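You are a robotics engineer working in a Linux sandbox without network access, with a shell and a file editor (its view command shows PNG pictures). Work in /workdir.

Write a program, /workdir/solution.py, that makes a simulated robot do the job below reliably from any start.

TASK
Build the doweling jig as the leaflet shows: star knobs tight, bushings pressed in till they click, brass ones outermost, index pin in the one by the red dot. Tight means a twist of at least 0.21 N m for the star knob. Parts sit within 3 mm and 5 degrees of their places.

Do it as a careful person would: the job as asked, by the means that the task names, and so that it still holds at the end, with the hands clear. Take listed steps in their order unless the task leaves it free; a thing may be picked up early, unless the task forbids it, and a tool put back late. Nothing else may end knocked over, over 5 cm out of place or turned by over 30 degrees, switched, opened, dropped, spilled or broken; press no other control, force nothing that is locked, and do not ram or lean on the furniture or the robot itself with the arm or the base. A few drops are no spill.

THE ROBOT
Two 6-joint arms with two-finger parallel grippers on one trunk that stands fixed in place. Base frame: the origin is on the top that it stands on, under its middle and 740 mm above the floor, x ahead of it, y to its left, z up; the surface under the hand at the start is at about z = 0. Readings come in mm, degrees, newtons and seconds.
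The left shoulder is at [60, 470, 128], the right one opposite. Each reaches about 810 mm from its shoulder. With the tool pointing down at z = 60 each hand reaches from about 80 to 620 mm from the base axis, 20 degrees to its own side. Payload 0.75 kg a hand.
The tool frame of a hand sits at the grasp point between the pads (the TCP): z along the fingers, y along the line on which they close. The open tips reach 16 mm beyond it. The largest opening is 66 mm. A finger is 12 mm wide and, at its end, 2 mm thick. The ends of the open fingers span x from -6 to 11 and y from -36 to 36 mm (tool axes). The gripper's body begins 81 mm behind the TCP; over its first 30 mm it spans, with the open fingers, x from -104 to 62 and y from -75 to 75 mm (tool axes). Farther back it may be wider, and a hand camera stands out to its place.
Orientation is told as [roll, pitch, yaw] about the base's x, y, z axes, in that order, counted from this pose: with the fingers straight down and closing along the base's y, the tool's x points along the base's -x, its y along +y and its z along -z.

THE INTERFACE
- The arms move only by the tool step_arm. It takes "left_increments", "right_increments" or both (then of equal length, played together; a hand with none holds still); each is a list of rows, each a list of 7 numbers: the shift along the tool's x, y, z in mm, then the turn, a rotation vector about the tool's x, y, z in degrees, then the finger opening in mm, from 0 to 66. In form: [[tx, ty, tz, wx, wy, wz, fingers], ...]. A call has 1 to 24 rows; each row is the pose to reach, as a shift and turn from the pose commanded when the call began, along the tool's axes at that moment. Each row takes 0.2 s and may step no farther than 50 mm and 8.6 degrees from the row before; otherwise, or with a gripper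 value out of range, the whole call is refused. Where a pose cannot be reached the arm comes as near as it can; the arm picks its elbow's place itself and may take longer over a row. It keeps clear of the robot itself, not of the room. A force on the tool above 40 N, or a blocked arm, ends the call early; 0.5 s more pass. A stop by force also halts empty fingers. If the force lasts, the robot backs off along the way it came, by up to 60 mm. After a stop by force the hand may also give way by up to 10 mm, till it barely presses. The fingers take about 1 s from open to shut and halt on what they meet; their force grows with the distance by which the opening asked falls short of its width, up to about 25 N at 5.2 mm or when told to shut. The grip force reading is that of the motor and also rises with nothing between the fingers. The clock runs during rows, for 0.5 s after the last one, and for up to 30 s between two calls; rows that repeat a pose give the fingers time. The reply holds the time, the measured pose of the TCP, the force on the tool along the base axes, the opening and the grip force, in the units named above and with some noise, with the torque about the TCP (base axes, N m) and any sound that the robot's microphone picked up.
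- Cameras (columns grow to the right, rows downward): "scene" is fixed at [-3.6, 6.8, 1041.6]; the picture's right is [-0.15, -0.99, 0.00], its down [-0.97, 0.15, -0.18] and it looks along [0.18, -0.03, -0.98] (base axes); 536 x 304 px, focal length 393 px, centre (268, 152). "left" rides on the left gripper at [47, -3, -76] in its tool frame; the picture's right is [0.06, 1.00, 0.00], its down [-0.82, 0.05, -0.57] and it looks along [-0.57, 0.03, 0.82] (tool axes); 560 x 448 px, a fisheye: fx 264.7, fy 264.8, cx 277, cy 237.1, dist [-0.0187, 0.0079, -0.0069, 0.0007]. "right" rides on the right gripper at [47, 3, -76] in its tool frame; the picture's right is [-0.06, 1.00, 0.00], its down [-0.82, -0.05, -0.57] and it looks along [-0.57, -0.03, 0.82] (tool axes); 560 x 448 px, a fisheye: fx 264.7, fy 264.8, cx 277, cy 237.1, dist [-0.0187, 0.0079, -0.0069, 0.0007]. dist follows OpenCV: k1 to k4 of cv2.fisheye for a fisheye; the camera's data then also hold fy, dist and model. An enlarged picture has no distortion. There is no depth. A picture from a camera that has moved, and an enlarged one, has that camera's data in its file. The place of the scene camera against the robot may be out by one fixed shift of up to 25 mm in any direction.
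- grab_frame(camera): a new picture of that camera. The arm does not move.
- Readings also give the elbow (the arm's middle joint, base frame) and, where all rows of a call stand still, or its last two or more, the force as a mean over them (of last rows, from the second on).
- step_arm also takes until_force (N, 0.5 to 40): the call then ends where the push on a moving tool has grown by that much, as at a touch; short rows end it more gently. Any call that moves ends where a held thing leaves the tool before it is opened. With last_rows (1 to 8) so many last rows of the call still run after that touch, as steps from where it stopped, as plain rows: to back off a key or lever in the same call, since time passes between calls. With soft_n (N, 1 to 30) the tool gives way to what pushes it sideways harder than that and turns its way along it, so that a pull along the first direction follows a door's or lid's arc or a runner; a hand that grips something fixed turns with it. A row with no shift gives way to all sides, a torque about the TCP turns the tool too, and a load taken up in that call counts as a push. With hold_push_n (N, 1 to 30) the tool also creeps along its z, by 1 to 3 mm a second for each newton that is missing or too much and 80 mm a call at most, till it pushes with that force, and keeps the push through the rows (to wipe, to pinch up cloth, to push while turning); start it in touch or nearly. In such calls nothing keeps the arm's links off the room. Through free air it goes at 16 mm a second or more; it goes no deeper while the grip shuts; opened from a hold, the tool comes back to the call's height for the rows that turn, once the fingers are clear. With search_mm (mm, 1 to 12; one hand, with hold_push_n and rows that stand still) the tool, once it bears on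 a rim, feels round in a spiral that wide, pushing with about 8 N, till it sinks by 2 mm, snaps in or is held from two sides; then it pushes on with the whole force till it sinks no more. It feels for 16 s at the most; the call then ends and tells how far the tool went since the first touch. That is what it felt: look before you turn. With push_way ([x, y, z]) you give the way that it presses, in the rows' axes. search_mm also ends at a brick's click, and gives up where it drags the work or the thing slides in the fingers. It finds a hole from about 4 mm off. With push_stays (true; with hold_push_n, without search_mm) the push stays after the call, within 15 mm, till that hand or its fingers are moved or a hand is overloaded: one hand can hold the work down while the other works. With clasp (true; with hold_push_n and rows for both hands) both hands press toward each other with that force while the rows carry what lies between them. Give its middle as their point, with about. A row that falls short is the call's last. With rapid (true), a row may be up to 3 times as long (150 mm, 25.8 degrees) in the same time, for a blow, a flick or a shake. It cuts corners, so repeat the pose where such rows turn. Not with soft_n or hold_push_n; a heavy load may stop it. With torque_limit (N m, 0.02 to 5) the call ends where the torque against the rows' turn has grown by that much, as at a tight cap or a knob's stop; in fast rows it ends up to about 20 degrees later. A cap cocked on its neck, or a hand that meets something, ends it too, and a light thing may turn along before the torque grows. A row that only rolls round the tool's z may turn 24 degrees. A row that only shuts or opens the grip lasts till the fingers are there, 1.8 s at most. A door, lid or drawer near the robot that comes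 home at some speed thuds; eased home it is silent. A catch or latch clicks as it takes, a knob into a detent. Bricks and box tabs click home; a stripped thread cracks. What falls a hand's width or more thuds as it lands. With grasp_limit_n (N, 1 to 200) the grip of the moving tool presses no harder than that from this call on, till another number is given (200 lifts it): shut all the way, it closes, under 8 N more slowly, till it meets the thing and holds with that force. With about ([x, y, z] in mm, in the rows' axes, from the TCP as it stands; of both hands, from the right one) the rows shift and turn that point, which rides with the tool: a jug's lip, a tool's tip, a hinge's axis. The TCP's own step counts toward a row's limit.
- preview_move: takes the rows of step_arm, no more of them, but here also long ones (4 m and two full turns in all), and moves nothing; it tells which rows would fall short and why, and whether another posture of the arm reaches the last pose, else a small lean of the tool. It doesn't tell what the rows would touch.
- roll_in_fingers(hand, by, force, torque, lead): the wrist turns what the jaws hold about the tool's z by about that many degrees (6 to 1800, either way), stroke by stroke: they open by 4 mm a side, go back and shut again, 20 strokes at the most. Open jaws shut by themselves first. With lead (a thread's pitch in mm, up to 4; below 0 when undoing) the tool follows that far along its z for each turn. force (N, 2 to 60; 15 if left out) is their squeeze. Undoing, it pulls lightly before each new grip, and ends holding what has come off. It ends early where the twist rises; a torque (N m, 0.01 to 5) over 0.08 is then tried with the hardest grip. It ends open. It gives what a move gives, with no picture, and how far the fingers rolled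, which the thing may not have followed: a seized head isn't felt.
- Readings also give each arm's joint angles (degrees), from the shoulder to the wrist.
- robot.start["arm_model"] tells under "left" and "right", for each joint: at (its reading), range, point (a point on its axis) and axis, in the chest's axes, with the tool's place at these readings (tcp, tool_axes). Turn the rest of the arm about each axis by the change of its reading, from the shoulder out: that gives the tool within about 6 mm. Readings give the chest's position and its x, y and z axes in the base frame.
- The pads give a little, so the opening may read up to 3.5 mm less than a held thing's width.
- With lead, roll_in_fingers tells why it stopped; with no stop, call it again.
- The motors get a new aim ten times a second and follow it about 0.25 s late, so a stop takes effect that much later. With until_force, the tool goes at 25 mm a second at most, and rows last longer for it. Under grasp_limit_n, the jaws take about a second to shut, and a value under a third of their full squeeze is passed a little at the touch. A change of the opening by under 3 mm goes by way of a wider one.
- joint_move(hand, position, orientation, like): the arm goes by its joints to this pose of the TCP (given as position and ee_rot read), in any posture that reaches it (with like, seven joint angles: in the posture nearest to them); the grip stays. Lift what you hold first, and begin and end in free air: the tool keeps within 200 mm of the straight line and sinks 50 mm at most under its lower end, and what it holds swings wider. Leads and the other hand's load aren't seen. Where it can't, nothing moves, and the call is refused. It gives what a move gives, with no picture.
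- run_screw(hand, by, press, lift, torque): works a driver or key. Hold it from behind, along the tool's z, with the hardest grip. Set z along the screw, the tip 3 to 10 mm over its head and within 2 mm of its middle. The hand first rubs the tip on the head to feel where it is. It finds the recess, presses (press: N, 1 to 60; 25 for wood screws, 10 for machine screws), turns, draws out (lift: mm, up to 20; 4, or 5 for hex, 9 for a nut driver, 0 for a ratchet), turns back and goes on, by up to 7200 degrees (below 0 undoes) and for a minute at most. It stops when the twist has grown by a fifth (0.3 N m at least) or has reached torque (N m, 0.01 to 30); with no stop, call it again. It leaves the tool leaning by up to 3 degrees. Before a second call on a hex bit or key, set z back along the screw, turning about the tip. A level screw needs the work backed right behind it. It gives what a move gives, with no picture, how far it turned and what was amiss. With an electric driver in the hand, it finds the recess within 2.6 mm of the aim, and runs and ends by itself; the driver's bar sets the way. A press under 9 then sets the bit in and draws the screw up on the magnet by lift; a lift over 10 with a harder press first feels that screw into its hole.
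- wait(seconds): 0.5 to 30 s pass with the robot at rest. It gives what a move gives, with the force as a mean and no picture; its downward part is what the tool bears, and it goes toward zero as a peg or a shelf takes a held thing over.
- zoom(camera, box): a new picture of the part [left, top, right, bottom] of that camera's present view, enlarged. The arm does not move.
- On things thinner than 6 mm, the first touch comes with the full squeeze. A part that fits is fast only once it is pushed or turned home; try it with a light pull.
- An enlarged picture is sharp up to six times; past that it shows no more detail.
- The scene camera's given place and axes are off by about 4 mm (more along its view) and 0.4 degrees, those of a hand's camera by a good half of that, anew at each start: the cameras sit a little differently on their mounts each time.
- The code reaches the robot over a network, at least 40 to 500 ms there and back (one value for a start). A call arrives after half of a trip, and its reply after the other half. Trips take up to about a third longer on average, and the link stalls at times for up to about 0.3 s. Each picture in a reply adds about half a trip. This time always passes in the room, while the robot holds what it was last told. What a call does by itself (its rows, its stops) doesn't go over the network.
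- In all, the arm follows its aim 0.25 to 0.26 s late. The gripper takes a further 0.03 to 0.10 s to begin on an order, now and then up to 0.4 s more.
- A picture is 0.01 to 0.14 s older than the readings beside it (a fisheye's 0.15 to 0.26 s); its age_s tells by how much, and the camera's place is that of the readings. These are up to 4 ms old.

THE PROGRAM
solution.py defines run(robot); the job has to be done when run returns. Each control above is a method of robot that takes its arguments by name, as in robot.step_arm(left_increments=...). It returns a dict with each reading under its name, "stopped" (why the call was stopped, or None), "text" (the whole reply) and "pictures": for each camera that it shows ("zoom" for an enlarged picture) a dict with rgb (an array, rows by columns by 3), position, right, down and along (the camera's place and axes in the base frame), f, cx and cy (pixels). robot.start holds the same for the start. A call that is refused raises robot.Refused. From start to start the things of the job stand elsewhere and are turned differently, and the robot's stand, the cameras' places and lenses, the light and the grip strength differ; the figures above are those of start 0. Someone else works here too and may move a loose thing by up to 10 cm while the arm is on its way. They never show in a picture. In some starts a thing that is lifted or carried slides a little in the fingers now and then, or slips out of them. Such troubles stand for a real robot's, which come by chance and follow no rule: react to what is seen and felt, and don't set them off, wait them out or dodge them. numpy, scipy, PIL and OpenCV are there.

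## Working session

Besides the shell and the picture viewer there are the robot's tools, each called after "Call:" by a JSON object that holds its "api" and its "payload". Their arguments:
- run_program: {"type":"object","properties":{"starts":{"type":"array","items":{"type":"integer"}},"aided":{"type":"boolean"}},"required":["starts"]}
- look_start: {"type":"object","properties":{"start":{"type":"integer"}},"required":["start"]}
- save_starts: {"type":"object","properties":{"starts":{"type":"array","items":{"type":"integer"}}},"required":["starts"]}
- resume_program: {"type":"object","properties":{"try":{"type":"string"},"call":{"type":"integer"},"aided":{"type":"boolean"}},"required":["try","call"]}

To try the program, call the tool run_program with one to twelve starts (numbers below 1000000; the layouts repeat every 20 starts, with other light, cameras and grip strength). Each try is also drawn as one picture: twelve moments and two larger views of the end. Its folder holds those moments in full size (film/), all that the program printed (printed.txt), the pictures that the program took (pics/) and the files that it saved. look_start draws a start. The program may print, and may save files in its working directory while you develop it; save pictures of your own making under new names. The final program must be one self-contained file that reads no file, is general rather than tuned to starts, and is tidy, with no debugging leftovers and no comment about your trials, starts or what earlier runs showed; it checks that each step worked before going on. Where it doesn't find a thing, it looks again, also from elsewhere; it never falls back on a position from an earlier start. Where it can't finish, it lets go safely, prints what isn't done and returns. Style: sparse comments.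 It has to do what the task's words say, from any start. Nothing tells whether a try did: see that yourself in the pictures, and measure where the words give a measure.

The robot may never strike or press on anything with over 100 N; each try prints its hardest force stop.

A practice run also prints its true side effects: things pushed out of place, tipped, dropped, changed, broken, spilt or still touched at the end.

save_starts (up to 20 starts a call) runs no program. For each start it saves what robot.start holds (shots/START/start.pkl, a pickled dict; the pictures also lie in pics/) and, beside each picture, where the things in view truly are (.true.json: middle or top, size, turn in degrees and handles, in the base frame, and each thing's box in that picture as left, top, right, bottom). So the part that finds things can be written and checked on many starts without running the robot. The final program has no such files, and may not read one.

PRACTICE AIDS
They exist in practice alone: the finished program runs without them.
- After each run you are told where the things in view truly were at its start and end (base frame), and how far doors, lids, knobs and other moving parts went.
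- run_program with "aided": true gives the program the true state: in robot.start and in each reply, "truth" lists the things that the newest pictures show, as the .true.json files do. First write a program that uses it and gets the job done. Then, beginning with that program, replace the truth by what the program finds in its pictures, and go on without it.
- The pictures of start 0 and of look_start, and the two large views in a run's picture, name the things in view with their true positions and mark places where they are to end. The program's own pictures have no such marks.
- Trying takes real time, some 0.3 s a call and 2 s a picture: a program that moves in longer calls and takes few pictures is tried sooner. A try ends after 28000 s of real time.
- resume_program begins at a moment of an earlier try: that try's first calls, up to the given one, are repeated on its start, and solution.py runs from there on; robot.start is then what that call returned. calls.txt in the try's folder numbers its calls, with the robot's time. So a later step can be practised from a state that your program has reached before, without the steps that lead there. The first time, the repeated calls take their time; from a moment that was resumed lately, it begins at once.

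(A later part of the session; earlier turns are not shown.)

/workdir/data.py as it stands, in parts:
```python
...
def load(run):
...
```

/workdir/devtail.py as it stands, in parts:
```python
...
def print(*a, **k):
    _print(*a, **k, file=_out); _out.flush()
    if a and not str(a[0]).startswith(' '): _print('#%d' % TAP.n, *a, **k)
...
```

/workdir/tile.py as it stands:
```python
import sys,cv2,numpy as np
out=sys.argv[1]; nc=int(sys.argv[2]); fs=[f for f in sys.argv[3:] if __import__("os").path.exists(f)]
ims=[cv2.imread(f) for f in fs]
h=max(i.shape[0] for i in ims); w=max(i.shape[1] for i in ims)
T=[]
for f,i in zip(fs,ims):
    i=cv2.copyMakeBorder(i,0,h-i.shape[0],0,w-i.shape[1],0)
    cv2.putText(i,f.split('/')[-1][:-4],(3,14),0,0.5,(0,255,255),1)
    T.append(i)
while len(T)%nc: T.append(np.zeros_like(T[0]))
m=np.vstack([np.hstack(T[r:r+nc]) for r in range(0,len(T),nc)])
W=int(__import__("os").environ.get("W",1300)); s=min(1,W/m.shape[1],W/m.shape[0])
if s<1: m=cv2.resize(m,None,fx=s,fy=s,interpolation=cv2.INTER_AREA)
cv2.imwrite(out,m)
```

Call:
{"api": "run_program", "payload": {"starts": [246,247,248,249,250,251,252,253,254,258,262,264]}}

```text
start 246: the program ran to its end; ended at 1077 s after 528 calls; force stops 0; side effects: none; picture: runs/044_start246/film.png
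truly, at the start (base frame, mm): beech jig fence middle [344.0, -104.0, 26.0], turned -80.0 degrees; drilled jig plate middle [206.0, 289.0, 12.0], turned -18.0 degrees; index pin middle [347.0, -276.0, 24.0], turned 69.0 degrees; thick washer middle [190.0, 155.0, 24.0], turned -90.0 degrees; thick washer middle [190.0, 105.0, 24.0], turned -90.0 degrees; brass drill bushing middle [287.0, -337.0, 35.0], turned -87.0 degrees; steel drill bushing middle [235.0, -339.0, 35.0], turned -87.0 degrees; steel drill bushing middle [243.0, -489.0, 35.0], turned -87.0 degrees; steel drill bushing middle [290.0, -387.0, 35.0], turned -87.0 degrees; steel drill bushing middle [240.0, -439.0, 35.0], turned -87.0 degrees; brass drill bushing middle [238.0, -389.0, 35.0], turned -87.0 degrees; star knob middle [48.0, -179.0, 12.0], turned 96.0 degrees; star knob middle [101.0, -346.0, 12.0], turned 28.0 degrees; small primed panel middle [339.0, 600.0, 78.0], turned -90.0 degrees; bushing block middle [265.0, -413.0, 18.0], turned -87.0 degrees; small primed panel middle [270.0, 600.0, 78.0], turned -90.0 degrees
truly, at the end (base frame, mm): beech jig fence middle [210.0, -34.0, 26.0], turned -160.0 degrees; drilled jig plate middle [213.0, -45.0, 36.0], turned 20.0 degrees; index pin middle [143.0, -87.0, 44.0], turned 133.0 degrees; thick washer middle [108.0, -70.0, 44.0], turned -108.0 degrees; thick washer middle [311.0, 3.0, 44.0], turned -79.0 degrees; brass drill bushing middle [144.0, -87.0, 41.0], turned 9.0 degrees; steel drill bushing middle [234.0, -55.0, 41.0], turned -49.0 degrees; steel drill bushing middle [174.0, -77.0, 41.0], turned 12.0 degrees; steel drill bushing middle [264.0, -44.0, 41.0], turned -50.0 degrees; steel drill bushing middle [204.0, -66.0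, 41.0], turned -25.0 degrees; brass drill bushing middle [294.0, -33.0, 41.0], turned -46.0 degrees; star knob middle [108.0, -71.0, 58.0], turned -33.0 degrees; star knob middle [311.0, 3.0, 58.0], turned -86.0 degrees; bushing block middle [264.0, -412.0, 18.0], turned -87.0 degrees; small primed panel middle [270.0, 600.0, 78.0], turned -90.0 degrees; small primed panel middle [339.0, 600.0, 78.0], turned -90.0 degrees
#527 The jig is built.
#528 sim 1077 s real 1606 s cpu 154 s

start 247: the program ran to its end; ended at 982 s after 493 calls; force stops 0; side effects: none; picture: runs/044_start247/film.png
truly, at the start (base frame, mm): beech jig fence middle [132.0, -13.0, 26.0], turned -84.0 degrees; drilled jig plate middle [416.0, 400.0, 6.0], turned 70.0 degrees; index pin middle [415.0, -256.0, 24.0], turned -116.0 degrees; thick washer middle [190.0, 305.0, 24.0], turned -90.0 degrees; thick washer middle [190.0, 255.0, 24.0], turned -90.0 degrees; brass drill bushing middle [296.0, -185.0, 35.0], turned -90.0 degrees; steel drill bushing middle [244.0, -185.0, 35.0], turned -90.0 degrees; steel drill bushing middle [244.0, -335.0, 35.0], turned -90.0 degrees; steel drill bushing middle [296.0, -235.0, 35.0], turned -90.0 degrees; steel drill bushing middle [244.0, -285.0, 35.0], turned -90.0 degrees; brass drill bushing middle [244.0, -235.0, 35.0], turned -90.0 degrees; star knob middle [150.0, -199.0, 12.0], turned -127.0 degrees; star knob middle [5.0, -241.0, 12.0], turned 137.0 degrees; leaflet middle [458.0, -9.0, 133.0], turned -96.0 degrees; bushing block middle [270.0, -260.0, 18.0], turned -90.0 degrees
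truly, at the end (base frame, mm): beech jig fence middle [207.0, -41.0, 26.0], turned -164.0 degrees; drilled jig plate middle [203.0, -31.0, 36.0], turned -164.0 degrees; index pin middle [276.0, 7.0, 44.0], turned 110.0 degrees; thick washer middle [310.0, -11.0, 44.0], turned -117.0 degrees; thick washer middle [103.0, -71.0, 44.0], turned -111.0 degrees; brass drill bushing middle [276.0, 7.0, 41.0], turned -56.0 degrees; steel drill bushing middle [183.0, -20.0, 41.0], turned -77.0 degrees; steel drill bushing middle [214.0, -11.0, 41.0], turned -59.0 degrees; steel drill bushing middle [153.0, -29.0, 41.0], turned -85.0 degrees; steel drill bushing middle [245.0, -2.0, 41.0], turned -58.0 degrees; brass drill bushing middle [122.0, -38.0, 41.0], turned -75.0 degrees; star knob middle [103.0, -72.0, 58.0], turned -43.0 degrees; star knob middle [310.0, -11.0, 58.0], turned -34.0 degrees; bushing block middle [270.0, -260.0, 18.0], turned -90.0 degrees; leaflet middle [458.0, -9.0, 133.0], turned -96.0 degrees
#66 Trying again: the plate is not where it was.
#261 Trying again: the jig has shifted under the hand.
#491 The jig is built.
#493 sim 982 s real 1457 s cpu 98 s

start 248: the program ran to its end; ended at 894 s after 435 calls; force stops 0; side effects: none; picture: runs/044_start248/film.png
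truly, at the start (base frame, mm): beech jig fence middle [351.0, -80.0, 26.0], turned 81.0 degrees; drilled jig plate middle [164.0, 208.0, 11.0], turned 163.0 degrees; index pin middle [381.0, -414.0, 29.0], turned -84.0 degrees; thick washer middle [240.0, 105.0, 24.0], turned -90.0 degrees; thick washer middle [240.0, 55.0, 24.0], turned -90.0 degrees; brass drill bushing middle [371.0, -315.0, 35.0], turned -84.0 degrees; steel drill bushing middle [319.0, -320.0, 35.0], turned -84.0 degrees; steel drill bushing middle [334.0, -470.0, 35.0], turned -84.0 degrees; steel drill bushing middle [376.0, -365.0, 35.0], turned -84.0 degrees; steel drill bushing middle [329.0, -420.0, 35.0], turned -84.0 degrees; brass drill bushing middle [324.0, -370.0, 35.0], turned -84.0 degrees; star knob middle [225.0, -254.0, 12.0], turned -7.0 degrees; star knob middle [204.0, -509.0, 12.0], turned -55.0 degrees; small primed panel middle [390.0, 550.0, 78.0], turned -90.0 degrees; small primed panel middle [320.0, 550.0, 78.0], turned -90.0 degrees; leaflet middle [619.0, 620.0, 133.0], turned -90.0 degrees
truly, at the end (base frame, mm): beech jig fence middle [215.0, -41.0, 26.0], turned 18.0 degrees; drilled jig plate middle [219.0, -52.0, 36.0], turned 19.0 degrees; index pin middle [148.0, -94.0, 44.0], turned 9.0 degrees; thick washer middle [113.0, -75.0, 44.0], turned -105.0 degrees; thick washer middle [318.0, -8.0, 44.0], turned -78.0 degrees; brass drill bushing middle [148.0, -93.0, 41.0], turned -2.0 degrees; steel drill bushing middle [209.0, -73.0, 41.0], turned -37.0 degrees; steel drill bushing middle [178.0, -83.0, 41.0], turned -12.0 degrees; steel drill bushing middle [269.0, -53.0, 41.0], turned -49.0 degrees; steel drill bushing middle [239.0, -63.0, 41.0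], turned -27.0 degrees; brass drill bushing middle [300.0, -42.0, 41.0], turned -50.0 degrees; star knob middle [318.0, -7.0, 58.0], turned -150.0 degrees; star knob middle [113.0, -76.0, 58.0], turned 151.0 degrees; small primed panel middle [320.0, 550.0, 78.0], turned -90.0 degrees; bushing block middle [352.0, -393.0, 18.0], turned -84.0 degrees; small primed panel middle [390.0, 550.0, 78.0], turned -90.0 degrees
#245 Trying again: the jig has shifted under the hand.
#434 The jig is built.
#435 sim 894 s real 1319 s cpu 77 s

start 249: the program ran to its end; ended at 870 s after 443 calls; force stops 0; side effects: none; picture: runs/044_start249/film.png
truly, at the start (base frame, mm): beech jig fence middle [309.0, -6.0, 26.0], turned 117.0 degrees; drilled jig plate middle [312.0, 420.0, 12.0], turned -11.0 degrees; index pin middle [398.0, -273.0, 29.0], turned -86.0 degrees; thick washer middle [190.0, 305.0, 24.0], turned -90.0 degrees; thick washer middle [190.0, 255.0, 24.0], turned -90.0 degrees; brass drill bushing middle [391.0, -173.0, 35.0], turned -86.0 degrees; steel drill bushing middle [340.0, -177.0, 35.0], turned -86.0 degrees; steel drill bushing middle [350.0, -327.0, 35.0], turned -86.0 degrees; steel drill bushing middle [395.0, -223.0, 35.0], turned -86.0 degrees; steel drill bushing middle [346.0, -277.0, 35.0], turned -86.0 degrees; brass drill bushing middle [343.0, -227.0, 35.0], turned -86.0 degrees; star knob middle [181.0, -64.0, 12.0], turned -101.0 degrees; star knob middle [84.0, -204.0, 12.0], turned 21.0 degrees; leaflet middle [518.0, 97.0, 133.0], turned -89.0 degrees; bushing block middle [371.0, -250.0, 18.0], turned -86.0 degrees
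truly, at the end (base frame, mm): beech jig fence middle [242.0, 24.0, 26.0], turned 161.0 degrees; drilled jig plate middle [239.0, 13.0, 36.0], turned -19.0 degrees; index pin middle [158.0, 24.0, 44.0], turned -43.0 degrees; thick washer middle [140.0, 60.0, 44.0], turned -116.0 degrees; thick washer middle [344.0, -12.0, 44.0], turned 34.0 degrees; brass drill bushing middle [158.0, 24.0, 41.0], turned -29.0 degrees; steel drill bushing middle [249.0, -8.0, 41.0], turned -57.0 degrees; steel drill bushing middle [188.0, 13.0, 41.0], turned -45.0 degrees; steel drill bushing middle [279.0, -18.0, 41.0], turned -45.0 degrees; steel drill bushing middle [218.0, 3.0, 41.0], turned -46.0 degrees; brass drill bushing middle [309.0, -29.0, 41.0], turned -58.0 degrees; star knob middle [140.0, 60.0, 58.0], turned 172.0 degrees; star knob middle [344.0, -12.0, 58.0], turned -152.0 degrees; bushing block middle [369.0, -251.0, 18.0], turned -87.0 degrees; small primed panel middle [340.0, 750.0, 78.0], turned -90.0 degrees; small primed panel middle [270.0, 750.0, 78.0], turned -90.0 degrees
#300 Trying again: the steel bushing did not go in.
#306 Trying again: the steel bushing has slid in the fingers.
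#321 Trying again: the steel bushing did not click.
#442 The jig is built.
#443 sim 870 s real 1322 s cpu 77 s

start 250: the program ran to its end; ended at 939 s after 475 calls; force stops 0; side effects: none; picture: runs/044_start250/film.png
truly, at the start (base frame, mm): beech jig fence middle [323.0, 127.0, 26.0], turned -89.0 degrees; drilled jig plate middle [211.0, 274.0, 16.0], turned -90.0 degrees; index pin middle [415.0, -318.0, 24.0], turned 146.0 degrees; thick washer middle [140.0, 255.0, 24.0], turned -90.0 degrees; thick washer middle [140.0, 205.0, 24.0], turned -90.0 degrees; brass drill bushing middle [234.0, -152.0, 35.0], turned -63.0 degrees; steel drill bushing middle [188.0, -175.0, 35.0], turned -63.0 degrees; steel drill bushing middle [257.0, -309.0, 35.0], turned -63.0 degrees; steel drill bushing middle [257.0, -196.0, 35.0], turned -63.0 degrees; steel drill bushing middle [234.0, -264.0, 35.0], turned -63.0 degrees; brass drill bushing middle [211.0, -220.0, 35.0], turned -63.0 degrees; star knob middle [54.0, -155.0, 12.0], turned -175.0 degrees; star knob middle [96.0, -251.0, 12.0], turned -13.0 degrees; leaflet middle [475.0, 103.0, 133.0], turned -92.0 degrees; bushing block middle [245.0, -230.0, 18.0], turned -63.0 degrees
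truly, at the end (base frame, mm): beech jig fence middle [207.0, -52.0, 26.0], turned -160.0 degrees; drilled jig plate middle [211.0, -62.0, 36.0], turned 20.0 degrees; index pin middle [141.0, -104.0, 44.0], turned -105.0 degrees; thick washer middle [105.0, -88.0, 44.0], turned -105.0 degrees; thick washer middle [308.0, -16.0, 44.0], turned -95.0 degrees; brass drill bushing middle [141.0, -104.0, 41.0], turned -2.0 degrees; steel drill bushing middle [201.0, -83.0, 41.0], turned -71.0 degrees; steel drill bushing middle [231.0, -72.0, 41.0], turned -47.0 degrees; steel drill bushing middle [261.0, -61.0, 41.0], turned -48.0 degrees; steel drill bushing middle [171.0, -94.0, 41.0], turned -32.0 degrees; brass drill bushing middle [291.0, -51.0, 41.0], turned -76.0 degrees; star knob middle [105.0, -88.0, 58.0], turned -101.0 degrees; star knob middle [309.0, -15.0, 58.0], turned -89.0 degrees; bushing block middle [245.0, -230.0, 18.0], turned -63.0 degrees; small primed panel middle [289.0, 700.0, 78.0], turned -90.0 degrees; small primed panel middle [220.0, 700.0, 78.0], turned -90.0 degrees
#64 Trying again: the plate is not where it was.
#474 The jig is built.
#475 sim 939 s real 1452 s cpu 92 s

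start 251: the program ran to its end; ended at 778 s after 404 calls; force stops 0; side effects: none; picture: runs/044_start251/film.png
truly, at the start (base frame, mm): beech jig fence middle [298.0, 149.0, 26.0], turned -179.0 degrees; drilled jig plate middle [319.0, 326.0, 16.0], turned -89.0 degrees; index pin middle [410.0, -148.0, 24.0], turned 26.0 degrees; thick washer middle [240.0, 305.0, 24.0], turned -90.0 degrees; thick washer middle [240.0, 255.0, 24.0], turned -90.0 degrees; brass drill bushing middle [343.0, -158.0, 35.0], turned -87.0 degrees; steel drill bushing middle [291.0, -161.0, 35.0], turned -87.0 degrees; steel drill bushing middle [299.0, -311.0, 35.0], turned -87.0 degrees; steel drill bushing middle [345.0, -208.0, 35.0], turned -87.0 degrees; steel drill bushing middle [296.0, -261.0, 35.0], turned -87.0 degrees; brass drill bushing middle [293.0, -211.0, 35.0], turned -87.0 degrees; star knob middle [185.0, -51.0, 12.0], turned -146.0 degrees; star knob middle [122.0, -124.0, 12.0], turned 168.0 degrees; bushing block middle [321.0, -234.0, 18.0], turned -87.0 degrees; leaflet middle [583.0, 135.0, 133.0], turned -80.0 degrees
truly, at the end (base frame, mm): beech jig fence middle [243.0, 26.0, 26.0], turned 162.0 degrees; drilled jig plate middle [240.0, 15.0, 36.0], turned -18.0 degrees; index pin middle [159.0, 23.0, 44.0], turned 81.0 degrees; thick washer middle [140.0, 59.0, 44.0], turned -122.0 degrees; thick washer middle [346.0, -7.0, 44.0], turned -85.0 degrees; brass drill bushing middle [159.0, 24.0, 41.0], turned -48.0 degrees; steel drill bushing middle [220.0, 4.0, 41.0], turned -63.0 degrees; steel drill bushing middle [250.0, -6.0, 41.0], turned -38.0 degrees; steel drill bushing middle [281.0, -15.0, 41.0],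 turned -78.0 degrees; steel drill bushing middle [189.0, 14.0, 41.0], turned -63.0 degrees; brass drill bushing middle [311.0, -25.0, 41.0], turned -78.0 degrees; star knob middle [346.0, -8.0, 58.0], turned 91.0 degrees; star knob middle [140.0, 59.0, 58.0], turned 54.0 degrees; bushing block middle [320.0, -234.0, 18.0], turned -87.0 degrees; leaflet middle [583.0, 135.0, 133.0], turned -80.0 degrees
#55 Trying again: the fence sits badly in the fingers.
#403 The jig is built.
#404 sim 778 s real 1226 s cpu 87 s

start 252: the program ran to its end; ended at 974 s after 398 calls; force stops 0; side effects: none; picture: runs/044_start252/film.png
truly, at the start (base frame, mm): beech jig fence middle [246.0, 57.0, 26.0], turned -87.0 degrees; drilled jig plate middle [357.0, 307.0, 16.0], turned -86.0 degrees; index pin middle [407.0, -295.0, 24.0], turned 108.0 degrees; thick washer middle [240.0, 305.0, 24.0], turned -90.0 degrees; thick washer middle [240.0, 255.0, 24.0], turned -90.0 degrees; brass drill bushing middle [323.0, -181.0, 35.0], turned -81.0 degrees; steel drill bushing middle [272.0, -189.0, 35.0], turned -81.0 degrees; steel drill bushing middle [294.0, -337.0, 35.0], turned -81.0 degrees; steel drill bushing middle [331.0, -231.0, 35.0], turned -81.0 degrees; steel drill bushing middle [287.0, -288.0, 35.0], turned -81.0 degrees; brass drill bushing middle [279.0, -238.0, 35.0], turned -81.0 degrees; star knob middle [202.0, -248.0, 12.0], turned 129.0 degrees; star knob middle [127.0, -293.0, 12.0], turned 125.0 degrees; leaflet middle [578.0, 45.0, 133.0], turned -101.0 degrees; bushing block middle [309.0, -259.0, 18.0], turned -81.0 degrees
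truly, at the end (base frame, mm): beech jig fence middle [250.0, 31.0, 26.0], turned -19.0 degrees; drilled jig plate middle [246.0, 21.0, 36.0], turned -19.0 degrees; index pin middle [165.0, 32.0, 44.0], turned 168.0 degrees; thick washer middle [148.0, 67.0, 44.0], turned -124.0 degrees; thick washer middle [351.0, -4.0, 44.0], turned -95.0 degrees; brass drill bushing middle [165.0, 32.0, 41.0], turned -49.0 degrees; steel drill bushing middle [226.0, 11.0, 41.0], turned -64.0 degrees; steel drill bushing middle [286.0, -10.0, 41.0], turned -42.0 degrees; steel drill bushing middle [195.0, 21.0, 41.0], turned -41.0 degrees; steel drill bushing middle [256.0, 0.0, 41.0], turned -41.0 degrees; brass drill bushing middle [316.0, -21.0, 41.0], turned -79.0 degrees; star knob middle [352.0, -5.0, 58.0], turned 29.0 degrees; star knob middle [148.0, 67.0, 58.0], turned 53.0 degrees; bushing block middle [308.0, -259.0, 18.0], turned -81.0 degrees; small primed panel middle [389.0, 750.0, 78.0], turned -90.0 degrees
#397 The jig is built.
#398 sim 974 s real 1338 s cpu 84 s

start 253: the program ran to its end; ended at 887 s after 441 calls; force stops 0; side effects: none; picture: runs/044_start253/film.png
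truly, at the start (base frame, mm): beech jig fence middle [145.0, -3.0, 26.0], turned -98.0 degrees; drilled jig plate middle [254.0, 283.0, 16.0], turned 73.0 degrees; index pin middle [301.0, -276.0, 29.0], turned -98.0 degrees; thick washer middle [140.0, 205.0, 24.0], turned -90.0 degrees; thick washer middle [140.0, 155.0, 24.0], turned -90.0 degrees; brass drill bushing middle [314.0, -177.0, 35.0], turned -98.0 degrees; steel drill bushing middle [263.0, -170.0, 35.0], turned -98.0 degrees; steel drill bushing middle [243.0, -319.0, 35.0], turned -98.0 degrees; steel drill bushing middle [307.0, -226.0, 35.0], turned -98.0 degrees; steel drill bushing middle [249.0, -269.0, 35.0], turned -98.0 degrees; brass drill bushing middle [256.0, -220.0, 35.0], turned -98.0 degrees; star knob middle [64.0, -197.0, 12.0], turned -82.0 degrees; star knob middle [172.0, -236.0, 12.0], turned -6.0 degrees; leaflet middle [473.0, 26.0, 133.0], turned -85.0 degrees; bushing block middle [278.0, -248.0, 18.0], turned -98.0 degrees
truly, at the end (base frame, mm): beech jig fence middle [219.0, -43.0, 26.0], turned -161.0 degrees; drilled jig plate middle [223.0, -53.0, 36.0], turned 19.0 degrees; index pin middle [153.0, -95.0, 44.0], turned -23.0 degrees; thick washer middle [117.0, -78.0, 44.0], turned -63.0 degrees; thick washer middle [321.0, -7.0, 44.0], turned -94.0 degrees; brass drill bushing middle [153.0, -95.0, 41.0], turned -30.0 degrees; steel drill bushing middle [274.0, -53.0, 41.0], turned -92.0 degrees; steel drill bushing middle [243.0, -63.0, 41.0], turned -71.0 degrees; steel drill bushing middle [183.0, -84.0, 41.0], turned -71.0 degrees; steel drill bushing middle [213.0, -74.0, 41.0], turned -90.0 degrees; brass drill bushing middle [304.0, -42.0, 41.0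], turned -88.0 degrees; star knob middle [321.0, -7.0, 58.0], turned 149.0 degrees; star knob middle [117.0, -78.0, 58.0], turned 91.0 degrees; bushing block middle [278.0, -248.0, 18.0], turned -98.0 degrees; small primed panel middle [289.0, 650.0, 78.0], turned -90.0 degrees; small primed panel middle [220.0, 650.0, 78.0], turned -90.0 degrees
#110 Trying again: the left arm fell short of [117. -80.  90.].
#440 The jig is built.
#441 sim 887 s real 1345 s cpu 86 s

start 254: the program ran to its end; ended at 965 s after 424 calls; force stops 0; side effects: none; picture: runs/044_start254/film.png
truly, at the start (base frame, mm): beech jig fence middle [285.0, 96.0, 26.0], turned 117.0 degrees; drilled jig plate middle [329.0, 435.0, 14.0], turned 92.0 degrees; index pin middle [465.0, -167.0, 24.0], turned 69.0 degrees; thick washer middle [240.0, 305.0, 24.0], turned -90.0 degrees; thick washer middle [240.0, 255.0, 24.0], turned -90.0 degrees; brass drill bushing middle [346.0, -159.0, 35.0], turned -100.0 degrees; steel drill bushing middle [295.0, -150.0, 35.0], turned -100.0 degrees; steel drill bushing middle [268.0, -297.0, 35.0], turned -100.0 degrees; steel drill bushing middle [337.0, -208.0, 35.0], turned -100.0 degrees; steel drill bushing middle [277.0, -248.0, 35.0], turned -100.0 degrees; brass drill bushing middle [286.0, -199.0, 35.0], turned -100.0 degrees; star knob middle [120.0, -40.0, 12.0], turned 91.0 degrees; star knob middle [125.0, -166.0, 12.0], turned 11.0 degrees; bushing block middle [307.0, -228.0, 18.0], turned -100.0 degrees; leaflet middle [562.0, 117.0, 133.0], turned -77.0 degrees
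truly, at the end (base frame, mm): beech jig fence middle [225.0, 27.0, 26.0], turned 159.0 degrees; drilled jig plate middle [222.0, 17.0, 36.0], turned -21.0 degrees; index pin middle [141.0, 30.0, 44.0], turned 49.0 degrees; thick washer middle [125.0, 66.0, 44.0], turned -127.0 degrees; thick washer middle [326.0, -11.0, 44.0], turned -112.0 degrees; brass drill bushing middle [141.0, 30.0, 41.0], turned -69.0 degrees; steel drill bushing middle [171.0, 18.0, 41.0], turned -70.0 degrees; steel drill bushing middle [201.0, 7.0, 41.0], turned -66.0 degrees; steel drill bushing middle [261.0, -16.0, 41.0], turned -85.0 degrees; steel drill bushing middle [231.0, -4.0, 41.0], turned -85.0 degrees; brass drill bushing middle [291.0, -27.0, 41.0], turned -99.0 degrees; star knob middle [124.0, 66.0, 58.0], turned -98.0 degrees; star knob middle [326.0, -11.0, 58.0], turned -90.0 degrees; bushing block middle [307.0, -228.0, 18.0], turned -100.0 degrees; small primed panel middle [320.0, 750.0, 78.0], turned -90.0 degrees; small primed panel middle [389.0, 750.0, 78.0], turned -90.0 degrees
#68 Trying again: the left arm stopped in row 8 (left hand): the held thing left the tool; the commanded pose is now the measured one.
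#423 The jig is built.
#424 sim 965 s real 1390 s cpu 81 s

start 258: the program ran to its end; ended at 2824 s after 1270 calls; force stops 0; side effects: none; picture: runs/044_start258/film.png
truly, at the start (base frame, mm): beech jig fence middle [259.0, -19.0, 26.0], turned -117.0 degrees; drilled jig plate middle [274.0, 311.0, 15.0], turned -73.0 degrees; index pin middle [322.0, -179.0, 24.0], turned 81.0 degrees; thick washer middle [140.0, 305.0, 24.0], turned -90.0 degrees; thick washer middle [140.0, 255.0, 24.0], turned -90.0 degrees; brass drill bushing middle [238.0, -197.0, 35.0], turned -90.0 degrees; steel drill bushing middle [186.0, -196.0, 35.0], turned -90.0 degrees; steel drill bushing middle [185.0, -346.0, 35.0], turned -90.0 degrees; steel drill bushing middle [238.0, -247.0, 35.0], turned -90.0 degrees; steel drill bushing middle [186.0, -296.0, 35.0], turned -90.0 degrees; brass drill bushing middle [186.0, -246.0, 35.0], turned -90.0 degrees; star knob middle [4.0, -187.0, 12.0], turned -19.0 degrees; star knob middle [106.0, -336.0, 12.0], turned -82.0 degrees; small primed panel middle [289.0, 750.0, 78.0], turned -90.0 degrees; small primed panel middle [220.0, 750.0, 78.0], turned -90.0 degrees; bushing block middle [212.0, -272.0, 18.0], turned -90.0 degrees
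truly, at the end (base frame, mm): beech jig fence middle [259.0, -19.0, 26.0], turned -117.0 degrees; drilled jig plate middle [274.0, 311.0, 15.0], turned -73.0 degrees; index pin middle [322.0, -179.0, 24.0], turned 81.0 degrees; thick washer middle [140.0, 305.0, 24.0], turned -90.0 degrees; thick washer middle [140.0, 255.0, 24.0], turned -90.0 degrees; brass drill bushing middle [238.0, -197.0, 35.0], turned -90.0 degrees; steel drill bushing middle [186.0, -196.0, 35.0], turned -90.0 degrees; steel drill bushing middle [185.0, -346.0, 35.0], turned -90.0 degrees; steel drill bushing middle [238.0, -247.0, 35.0], turned -90.0 degrees; steel drill bushing middle [186.0, -296.0, 35.0], turned -90.0 degrees; brass drill bushing middle [186.0, -246.0, 35.0], turned -90.0 degrees; star knob middle [4.0, -187.0, 12.0], turned -19.0 degrees; star knob middle [106.0, -336.0, 12.0], turned -82.0 degrees; bushing block middle [212.0, -272.0, 18.0], turned -90.0 degrees; small primed panel middle [289.0, 750.0, 78.0], turned -90.0 degrees; small primed panel middle [220.0, 750.0, 78.0], turned -90.0 degrees
#162 Trying again: the star knob is nowhere to be seen.
#269 Trying again: the star knob is nowhere to be seen.
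#379 Trying again: the star knob is nowhere to be seen.
#490 Trying again: the star knob is nowhere to be seen.
#620 Trying again: the star knob is nowhere to be seen.
#745 Trying again: the star knob is nowhere to be seen.
#871 Trying again: the star knob is nowhere to be seen.
#1006 Trying again: the star knob is nowhere to be seen.
#1139 Trying again: the star knob is nowhere to be seen.
#1269 Stopped: the star knob is nowhere to be seen. Not done: fence, plate, washer, washer, star knob, star knob, steel bushing, steel bushing, steel bushing, steel bushing, brass bushing, brass bushing, index pin.
#1270 sim 2824 s real 3673 s cpu 724 s

start 262: the program ran to its end; ended at 953 s after 419 calls; force stops 0; side effects: none; picture: runs/044_start262/film.png
truly, at the start (base frame, mm): beech jig fence middle [272.0, 52.0, 26.0], turned -90.0 degrees; drilled jig plate middle [365.0, 222.0, 14.0], turned -100.0 degrees; index pin middle [434.0, -247.0, 24.0], turned 72.0 degrees; thick washer middle [240.0, 305.0, 24.0], turned -90.0 degrees; thick washer middle [240.0, 255.0, 24.0], turned -90.0 degrees; brass drill bushing middle [302.0, -167.0, 35.0], turned -88.0 degrees; steel drill bushing middle [250.0, -169.0, 35.0], turned -88.0 degrees; steel drill bushing middle [256.0, -319.0, 35.0], turned -88.0 degrees; steel drill bushing middle [304.0, -217.0, 35.0], turned -88.0 degrees; steel drill bushing middle [254.0, -269.0, 35.0], turned -88.0 degrees; brass drill bushing middle [252.0, -219.0, 35.0], turned -88.0 degrees; star knob middle [190.0, -95.0, 12.0], turned -148.0 degrees; star knob middle [50.0, -180.0, 12.0], turned -82.0 degrees; bushing block middle [279.0, -243.0, 18.0], turned -88.0 degrees; leaflet middle [560.0, 102.0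, 133.0], turned -88.0 degrees
truly, at the end (base frame, mm): beech jig fence middle [228.0, 33.0, 26.0], turned -19.0 degrees; drilled jig plate middle [224.0, 23.0, 36.0], turned -19.0 degrees; index pin middle [143.0, 33.0, 44.0], turned 118.0 degrees; thick washer middle [126.0, 69.0, 44.0], turned -121.0 degrees; thick washer middle [330.0, -1.0, 44.0], turned -125.0 degrees; brass drill bushing middle [143.0, 33.0, 41.0], turned -49.0 degrees; steel drill bushing middle [234.0, 2.0, 41.0], turned -85.0 degrees; steel drill bushing middle [204.0, 13.0, 41.0], turned -38.0 degrees; steel drill bushing middle [264.0, -8.0, 41.0], turned -64.0 degrees; steel drill bushing middle [173.0, 23.0, 41.0], turned -63.0 degrees; brass drill bushing middle [295.0, -18.0, 41.0], turned -78.0 degrees; star knob middle [330.0, -2.0, 58.0], turned 88.0 degrees; star knob middle [126.0, 68.0, 58.0], turned 115.0 degrees; bushing block middle [279.0, -244.0, 18.0], turned -88.0 degrees; leaflet middle [560.0, 102.0, 133.0], turned -88.0 degrees
#231 Trying again: the jig has shifted under the hand.
#418 The jig is built.
#419 sim 953 s real 1350 s cpu 83 s

start 264: the program ran to its end; ended at 1006 s after 462 calls; force stops 0; side effects: none; picture: runs/044_start264/film.png
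truly, at the start (base frame, mm): beech jig fence middle [191.0, 17.0, 26.0], turned -112.0 degrees; drilled jig plate middle [287.0, 370.0, 13.0], turned -77.0 degrees; index pin middle [329.0, -264.0, 24.0], turned -19.0 degrees; thick washer middle [140.0, 305.0, 24.0], turned -90.0 degrees; thick washer middle [140.0, 255.0, 24.0], turned -90.0 degrees; brass drill bushing middle [240.0, -160.0, 35.0], turned -89.0 degrees; steel drill bushing middle [188.0, -160.0, 35.0], turned -89.0 degrees; steel drill bushing middle [189.0, -310.0, 35.0], turned -89.0 degrees; steel drill bushing middle [240.0, -210.0, 35.0], turned -89.0 degrees; steel drill bushing middle [189.0, -260.0, 35.0], turned -89.0 degrees; brass drill bushing middle [188.0, -210.0, 35.0], turned -89.0 degrees; star knob middle [65.0, -129.0, 12.0], turned -166.0 degrees; star knob middle [92.0, -262.0, 12.0], turned -144.0 degrees; leaflet middle [448.0, -4.0, 133.0], turned -95.0 degrees; bushing block middle [214.0, -235.0, 18.0], turned -89.0 degrees
truly, at the end (base frame, mm): beech jig fence middle [203.0, 11.0, 26.0], turned -32.0 degrees; drilled jig plate middle [198.0, 2.0, 36.0], turned -32.0 degrees; index pin middle [121.0, 30.0, 44.0], turned 125.0 degrees; thick washer middle [111.0, 69.0, 44.0], turned -115.0 degrees; thick washer middle [294.0, -45.0, 44.0], turned -116.0 degrees; brass drill bushing middle [121.0, 30.0, 41.0], turned -70.0 degrees; steel drill bushing middle [148.0, 13.0, 41.0], turned -83.0 degrees; steel drill bushing middle [176.0, -4.0, 41.0], turned -62.0 degrees; steel drill bushing middle [230.0, -37.0, 41.0], turned -88.0 degrees; steel drill bushing middle [203.0, -21.0, 41.0], turned -85.0 degrees; brass drill bushing middle [257.0, -54.0, 41.0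], turned -110.0 degrees; star knob middle [295.0, -46.0, 58.0], turned 92.0 degrees; star knob middle [111.0, 68.0, 58.0], turned 26.0 degrees; bushing block middle [214.0, -235.0, 18.0], turned -90.0 degrees; small primed panel middle [289.0, 750.0, 78.0], turned -90.0 degrees; small primed panel middle [220.0, 750.0, 78.0], turned -90.0 degrees
#461 The jig is built.
#462 sim 1006 s real 1465 s cpu 83 s
```

```bash
cd /workdir; sed -n '/pockets/,/Trying again/p' runs/044_start258/detail.txt | cut -c1-420 | awk '!/trial (bushing|star knob) q0.[0-4]/' | head -70; grep -c "overlook cost" runs/044*/detail.txt; for s in 247 248 262; do grep -B4 -A8 "jig has shifted" runs/044_start$s/detail.txt | cut -c1-170; done
```

```text
   pockets [0.0, 0.77, 0.0, 0.74, 0.68, 0.74, 0.75, 0.66] [0.0, 0.0, 0.0, 0.0, 0.0, 0.0, 0.28, 0.0] [0.0, 0.07, 0.0, 0.07, 0.07, 0.31, 0.43, 0.04]
  #36 trial index pin q0.98 n67 s1 b30
  #38 trial star knob q0.59 n140 s11 b32
  #38 trial star knob q0.76 n134 s32 b48
  #40 match star knob BAD q0.36 n221 s9 b31 [0. 0. 0.]
  #42 trial star knob q0.54 n128 s6 b29
  #42 trial star knob q0.53 n128 s6 b29
  #44 trial star knob q0.70 n189 s23 b64
  #44 trial star knob q0.70 n189 s24 b64
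  found [('bushing', [212, -265, 36]), ('fence', [257, -13, 30]), ('plate', [271, 316, 22]), ('washer ', [138, 284, 10]), ('index p', [322, -174, 47]), ('washer', [138, 259, 26]), ('washer', [138, 309, 25]), ('star kn', [103, -329, 23]), ('star knob', None), ('steel b', [186, -190, 45]), ('steel b', [186, -290, 45]), ('steel b', [185, -340, 45]), ('steel b', [238, -240, 45]), ('brass b', [186, -240, 45]), ('brass b',
 == step 1 lay_fence call 53 t 124
  #66 match fence ok  q0.85 n132 s5 b21 / q0.86 n132 s1 b22 [ 1.3  0.1 -0.6]
  #69 match fence ok  q0.75 n141 s3 b15 / q0.78 n140 s1 b17 [ 0.4 -0.4 -0.7]
  #72 match fence ok  q0.65 n214 s5 b23 / q0.64 n214 s3 b23 [ 0.7 -0.7 -1.1]
  #75 match fence ok  q0.75 n84 s1 b9 / q0.77 n84 s1 b9 [0.1 0.2 0.3]
  #79 match bushing block ok  q1.00 n79 s2 b20 [-0.2 -0.6  0.5]
  #82 match bushing block ok  q1.00 n94 s1 b27 [-0.2 -0.1 -0.2]
  #85 match bushing block ok  q1.00 n67 s1 b17 [-0.2 -0.3 -0.1]
  #89 match washer stand ok  q1.00 n46 s2 b14 [-0.9  0.3 -0.3]
  #109 trial star knob q0.54 n135 s9 b34
  #109 trial star knob q0.53 n133 s8 b34
  #149 trial star knob q0.59 n145 s15 b33
  #149 trial star knob q0.59 n145 s14 b33
  #151 match star knob BAD q0.36 n221 s7 b32 [0. 0. 0.]
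Trying again: the star knob is nowhere to be seen.
runs/044_start246/detail.txt:0
runs/044_start247/detail.txt:0
runs/044_start248/detail.txt:0
runs/044_start249/detail.txt:0
runs/044_start250/detail.txt:0
runs/044_start251/detail.txt:0
runs/044_start252/detail.txt:0
runs/044_start253/detail.txt:0
runs/044_start254/detail.txt:0
runs/044_start258/detail.txt:0
runs/044_start262/detail.txt:0
runs/044_start264/detail.txt:0
  #252 match star knob ok  q0.86 n236 s0 b67 / q0.86 n236 s0 b67 [-0. -0.  0.] grip [ 1.  0. -1.] tilt 2.8
   pull 8.3 rose 0.85 stayed 0.38
   pull 8.3 rose 0.91 stayed 0.54
  #261 match star knob BAD q0.81 n283 s35 b99 / q0.80 n283 s34 b98 [0. 0. 0.] grip [ 1.  0. -1.] tilt 2.8
Trying again: the jig has shifted under the hand.
  #267 match plate ok  q0.77 n247 s18 b41 / q0.77 n248 s3 b42 [ 0.3 -6.  -0.3]
  #268 match star knob ok  q0.76 n253 s6 b85 / q0.75 n253 s4 b84 [0.3 0.8 1.7]
  #273 match star knob ok  q0.76 n279 s0 b82 / q0.76 n279 s0 b82 [ 0.2  0.1 -0.4] grip [-0.5  0.4 -0.1] tilt 0.5
   regrip [311.7  -4.   74.9] rise 0.7 29.3 idle 0.03 [ 6.7 12.9  0.8]
   stroke 275 [311.3  -4.1  74.7] twist 0.05 [ 5.5 10.1  0.2]
  #277 match star knob ok  q0.78 n278 s1 b88 / q0.78 n278 s0 b88 [ 0.2 -0.9 -1. ] grip [ 0.2 -0.2  1. ] tilt 0.2
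   regrip [311.9  -5.   75.8] rise -0.4 29.4 idle 0.01 [ -6.7 -13.2   0.6]
   stroke 396 [312.   -4.7  75.2] twist 0.05 [2.2 4.7 0.7]
  #241 match star knob ok  q0.78 n266 s1 b81 / q0.78 n266 s0 b81 [-0.4  0.9  0.7] grip [ 3.9 -0.4  1.4] tilt 2.0
   regrip [113.8 -79.   72.9] rise -1.5 29.3 idle 0.01 [0.4 2.  5.2]
   stroke 1253 [114.  -77.8  73.4] twist 0.09 [1.  3.3 4.6]
  #245 match star knob ok  q0.80 n265 s2 b85 / q0.80 n265 s0 b85 [-0.6  1.8 -0.3] grip [ 5.7 -0.6  1.7] tilt 2.2
Trying again: the jig has shifted under the hand.
  #252 match plate ok  q0.83 n349 s12 b69 / q0.83 n350 s3 b69 [-2.2  6.6  0.5]
  #253 match star knob ok  q0.75 n234 s4 b74 / q0.74 n234 s3 b73 [ 0.   0.5 -2.3]
   stroke 1342 [113.5 -72.8  70.1] twist 0.06 [  0.9 -12.7   3.4]
  #262 match star knob ok  q0.72 n272 s3 b82 / q0.73 n272 s2 b83 [-0.6 -1.2  1.8] grip [-0.8  0.5 -2.8] tilt 2.4
   regrip [113.5 -73.   70.2] rise 1.0 29.3 idle 0.01 [  0.4 -10.8   2.1]
   stroke 1582 [113.6 -73.3  70.3] twist 0.10 [ 0.5  3.5 -1.6]
  #266 match star knob ok  q0.71 n260 s3 b73 / q0.71 n260 s3 b73 [ 0.2  1.  -3.4] grip [-0.3 -0.3  0.6] tilt 2.3
   regrip [113.9 -72.9  68.4] rise -0.0 29.3 idle 0.02 [  1.9 -17.8   2. ]
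  #227 match star knob ok  q0.69 n293 s14 b80 / q0.69 n293 s13 b80 [0.3 1.6 6.8] grip [ 0.4 -0.  -7.7] tilt 2.7
   regrip [145.   62.4  70.9] rise 3.7 27.7 idle 0.0 [ -2.5 -12.3   0.4]
   stroke 615 [145.4  63.3  69.8] twist 0.08 [ 0.8 -3.3 -0.7]
  #231 match star knob ok  q0.14 n281 s4 b5 / q0.66 n205 s11 b44 [-12.8  -2.9  -2.1] grip [  0.2 -13.1  -5. ] tilt 2.6
Trying again: the jig has shifted under the hand.
  #238 match plate ok  q0.58 n164 s7 b17 / q0.80 n199 s10 b43 [-14.4   0.5  -0.1]
  #239 match star knob ok  q0.71 n222 s3 b58 / q0.71 n222 s2 b58 [ 0.3 -0.1  0.6]
   stroke 776 [133.3  66.1  74.4] twist 0.09 [ 0.  -1.8 -0.3]
  #246 match star knob ok  q0.72 n280 s1 b82 / q0.72 n280 s0 b82 [-0.8  0.3 -0.6] grip [-0.2  0.   1.2] tilt 1.3
   regrip [133.   65.8  74.6] rise -1.2 29.5 idle 0.05 [-1.   3.2  0.4]
   stroke 1075 [133.5  65.4  74. ] twist 0.02 [ 0.5 -4.4  1.9]
  #250 match star knob ok  q0.76 n281 s0 b85 / q0.76 n281 s0 b85 [-0.3 -0.3 -0.9] grip [-0.1  0.4  2.1] tilt 1.3
   regrip [133.   65.9  74.2] rise -1.9 29.5 idle 0.05 [ 0.1 -1.9  3.2]
```

```bash
cd /workdir; D=runs/044_start258; W=1500 python tile.py view/a.png 4 $D/fit0038.jpg $D/fit0040.jpg $D/fit0042.jpg $D/fit0044.jpg $D/fit0109.jpg $D/fit0149.jpg $D/fit0151.jpg $D/fit0012.jpg; grep -n "trial star knob\|match star" $D/detail.txt | awk '{print $2,$3,$6,$7,$8,$9}' | sed -n 1,70p | tr '\n' ';'; python - <<'E'
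import pickle,numpy as np
np.set_printoptions(suppress=True,precision=1,linewidth=200)
L=pickle.load(open(f'/workdir/runs/044_start258/log.pkl','rb'))
print()
for n in list(range(35,54))+list(range(106,112))+list(range(147,152)):
    name,k,r=L[n]
    side='right' if 'right_increments' in k else 'left' if 'left_increments' in k else None
    if side: print(n,side,np.array(r[side+'_position']),np.array(r[side+'_ee_rot']))
    else: print(n,name,k)
E
```

```text
#38 trial q0.59 n140 s11 b32;#38 trial q0.76 n134 s32 b48;#38 trial q0.33 n148 s12 b21;#40 match BAD q0.36 n221 s9;#42 trial q0.54 n128 s6 b29;#42 trial q0.53 n128 s6 b29;#42 trial q0.40 n126 s10 b21;#44 trial q0.70 n189 s23 b64;#44 trial q0.70 n189 s24 b64;#44 trial q0.33 n207 s10 b32;#47 trial q0.24 n146 s10 b13;#47 trial q0.17 n166 s4 b6;#47 trial q0.14 n164 s3 b9;#50 trial q0.30 n37 s15 b3;#50 trial q0.19 n139 s3 b10;#50 trial q0.18 n136 s3 b10;#53 trial q0.19 n136 s4 b8;#53 trial q0.22 n117 s4 b11;#53 trial q0.20 n151 s5 b11;#58 trial q0.19 n150 s4 b14;#58 trial q0.20 n127 s3 b10;#58 trial q0.18 n137 s2 b10;#61 trial q0.12 n139 s3 b7;#61 trial q0.12 n142 s3 b6;#61 trial q0.12 n141 s4 b7;#63 trial q0.20 n117 s2 b9;#63 trial q0.24 n120 s4 b13;#63 trial q0.21 n117 s6 b9;#67 trial q0.28 n112 s7 b12;#67 trial q0.25 n116 s2 b14;#67 trial q0.26 n118 s1 b12;#67 trial q0.26 n104 s4 b12;#67 trial q0.30 n105 s4 b13;#67 trial q0.25 n125 s2 b14;#67 trial q0.27 n91 s1 b10;#67 trial q0.27 n92 s3 b11;#67 trial q0.28 n92 s2 b9;#67 trial q0.27 n95 s0 b11;#67 trial q0.33 n106 s7 b14;#67 trial q0.32 n99 s5 b11;#70 trial q0.26 n116 s0 b12;#70 trial q0.26 n116 s1 b12;#70 trial q0.29 n97 s9 b13;#70 trial q0.35 n100 s7 b13;#70 trial q0.25 n122 s0 b12;#70 trial q0.29 n103 s6 b12;#70 trial q0.37 n89 s5 b13;#70 trial q0.39 n89 s7 b15;#70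 trial q0.31 n91 s3 b9;#70 trial q0.32 n102 s3 b13;#70 trial q0.33 n94 s4 b15;#70 trial q0.34 n94 s3 b13;#73 trial q0.20 n97 s2 b4;#73 trial q0.27 n92 s6 b9;#73 trial q0.31 n93 s5 b11;#73 trial q0.25 n112 s2 b7;#73 trial q0.24 n106 s1 b7;#73 trial q0.22 n112 s1 b7;#73 trial q0.18 n101 s0 b5;#73 trial q0.21 n107 s4 b7;#73 trial q0.18 n105 s1 b6;#73 trial q0.19 n107 s1 b4;#73 trial q0.16 n111 s1 b6;#73 trial q0.15 n106 s0 b5;#76 trial q0.28 n93 s4 b8;#76 trial q0.25 n113 s13 b11;#76 trial q0.26 n102 s2 b11;#76 trial q0.28 n115 s5 b13;#76 trial q0.25 n89 s11 b7;#76 trial q0.28 n111 s8 b11;
35 right [ 336.7 -155.7  147. ] [-2.6 -1.4 56. ]
36 zoom {'camera': 'right', 'box': [222, 58, 334, 169]}
37 right [  -0.  -147.7  151.5] [ -3.   -1.8 108. ]
38 zoom {'camera': 'right', 'box': [210, 42, 339, 171]}
39 right [  -4.9 -160.    83.1] [ -2.4  -1.9 110.2]
40 zoom {'camera': 'right', 'box': [218, 69, 338, 190]}
41 right [  -9.1 -169.1  154.1] [ -2.6  -2.1 110.7]
42 zoom {'camera': 'right', 'box': [211, 41, 339, 169]}
43 right [ 130.3 -325.3  148.5] [ 0.5 28.1 73.6]
44 zoom {'camera': 'right', 'box': [225, 137, 336, 247]}
45 right [ 314.9 -415.3  211.2] [-2.4 -2.   6.4]
46 left [191.5 208.5 149.2] [  2.1  -0.5 -62.1]
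47 zoom {'camera': 'left', 'box': [216, 49, 334, 167]}
48 left [315.3 405.9 215.1] [ 2.1 -1.3  2. ]
49 right [ 293.6 -175.9  148.9] [-2.4 -1.8 58.9]
50 zoom {'camera': 'right', 'box': [226, 54, 329, 157]}
51 right [ 315.6 -417.   210.9] [-2.3 -2.   6.2]
52 left [217.4 372.9 150.2] [  2.1  -1.  -31.5]
53 zoom {'camera': 'left', 'box': [218, 47, 336, 165]}
106 right [ 255.  -126.1  288.8] [-2.8 -0.1 96.9]
107 grab_frame {'camera': 'right'}
108 right [  13.1 -162.8  150.7] [ -2.7  -1.6 106.9]
109 zoom {'camera': 'right', 'box': [213, 44, 342, 173]}
110 right [  62.  -154.3  289.6] [ -2.5   2.2 176.4]
111 grab_frame {'camera': 'right'}
147 left [312.5 406.1 214.7] [ 2.1 -1.3  2.3]
148 right [   1.3 -146.2  150.1] [ -2.4  -1.8 108.3]
149 zoom {'camera': 'right', 'box': [210, 42, 339, 171]}
150 right [  -4.7 -158.2   81.4] [ -2.1  -1.8 110. ]
151 zoom {'camera': 'right', 'box': [216, 66, 338, 188]}
```

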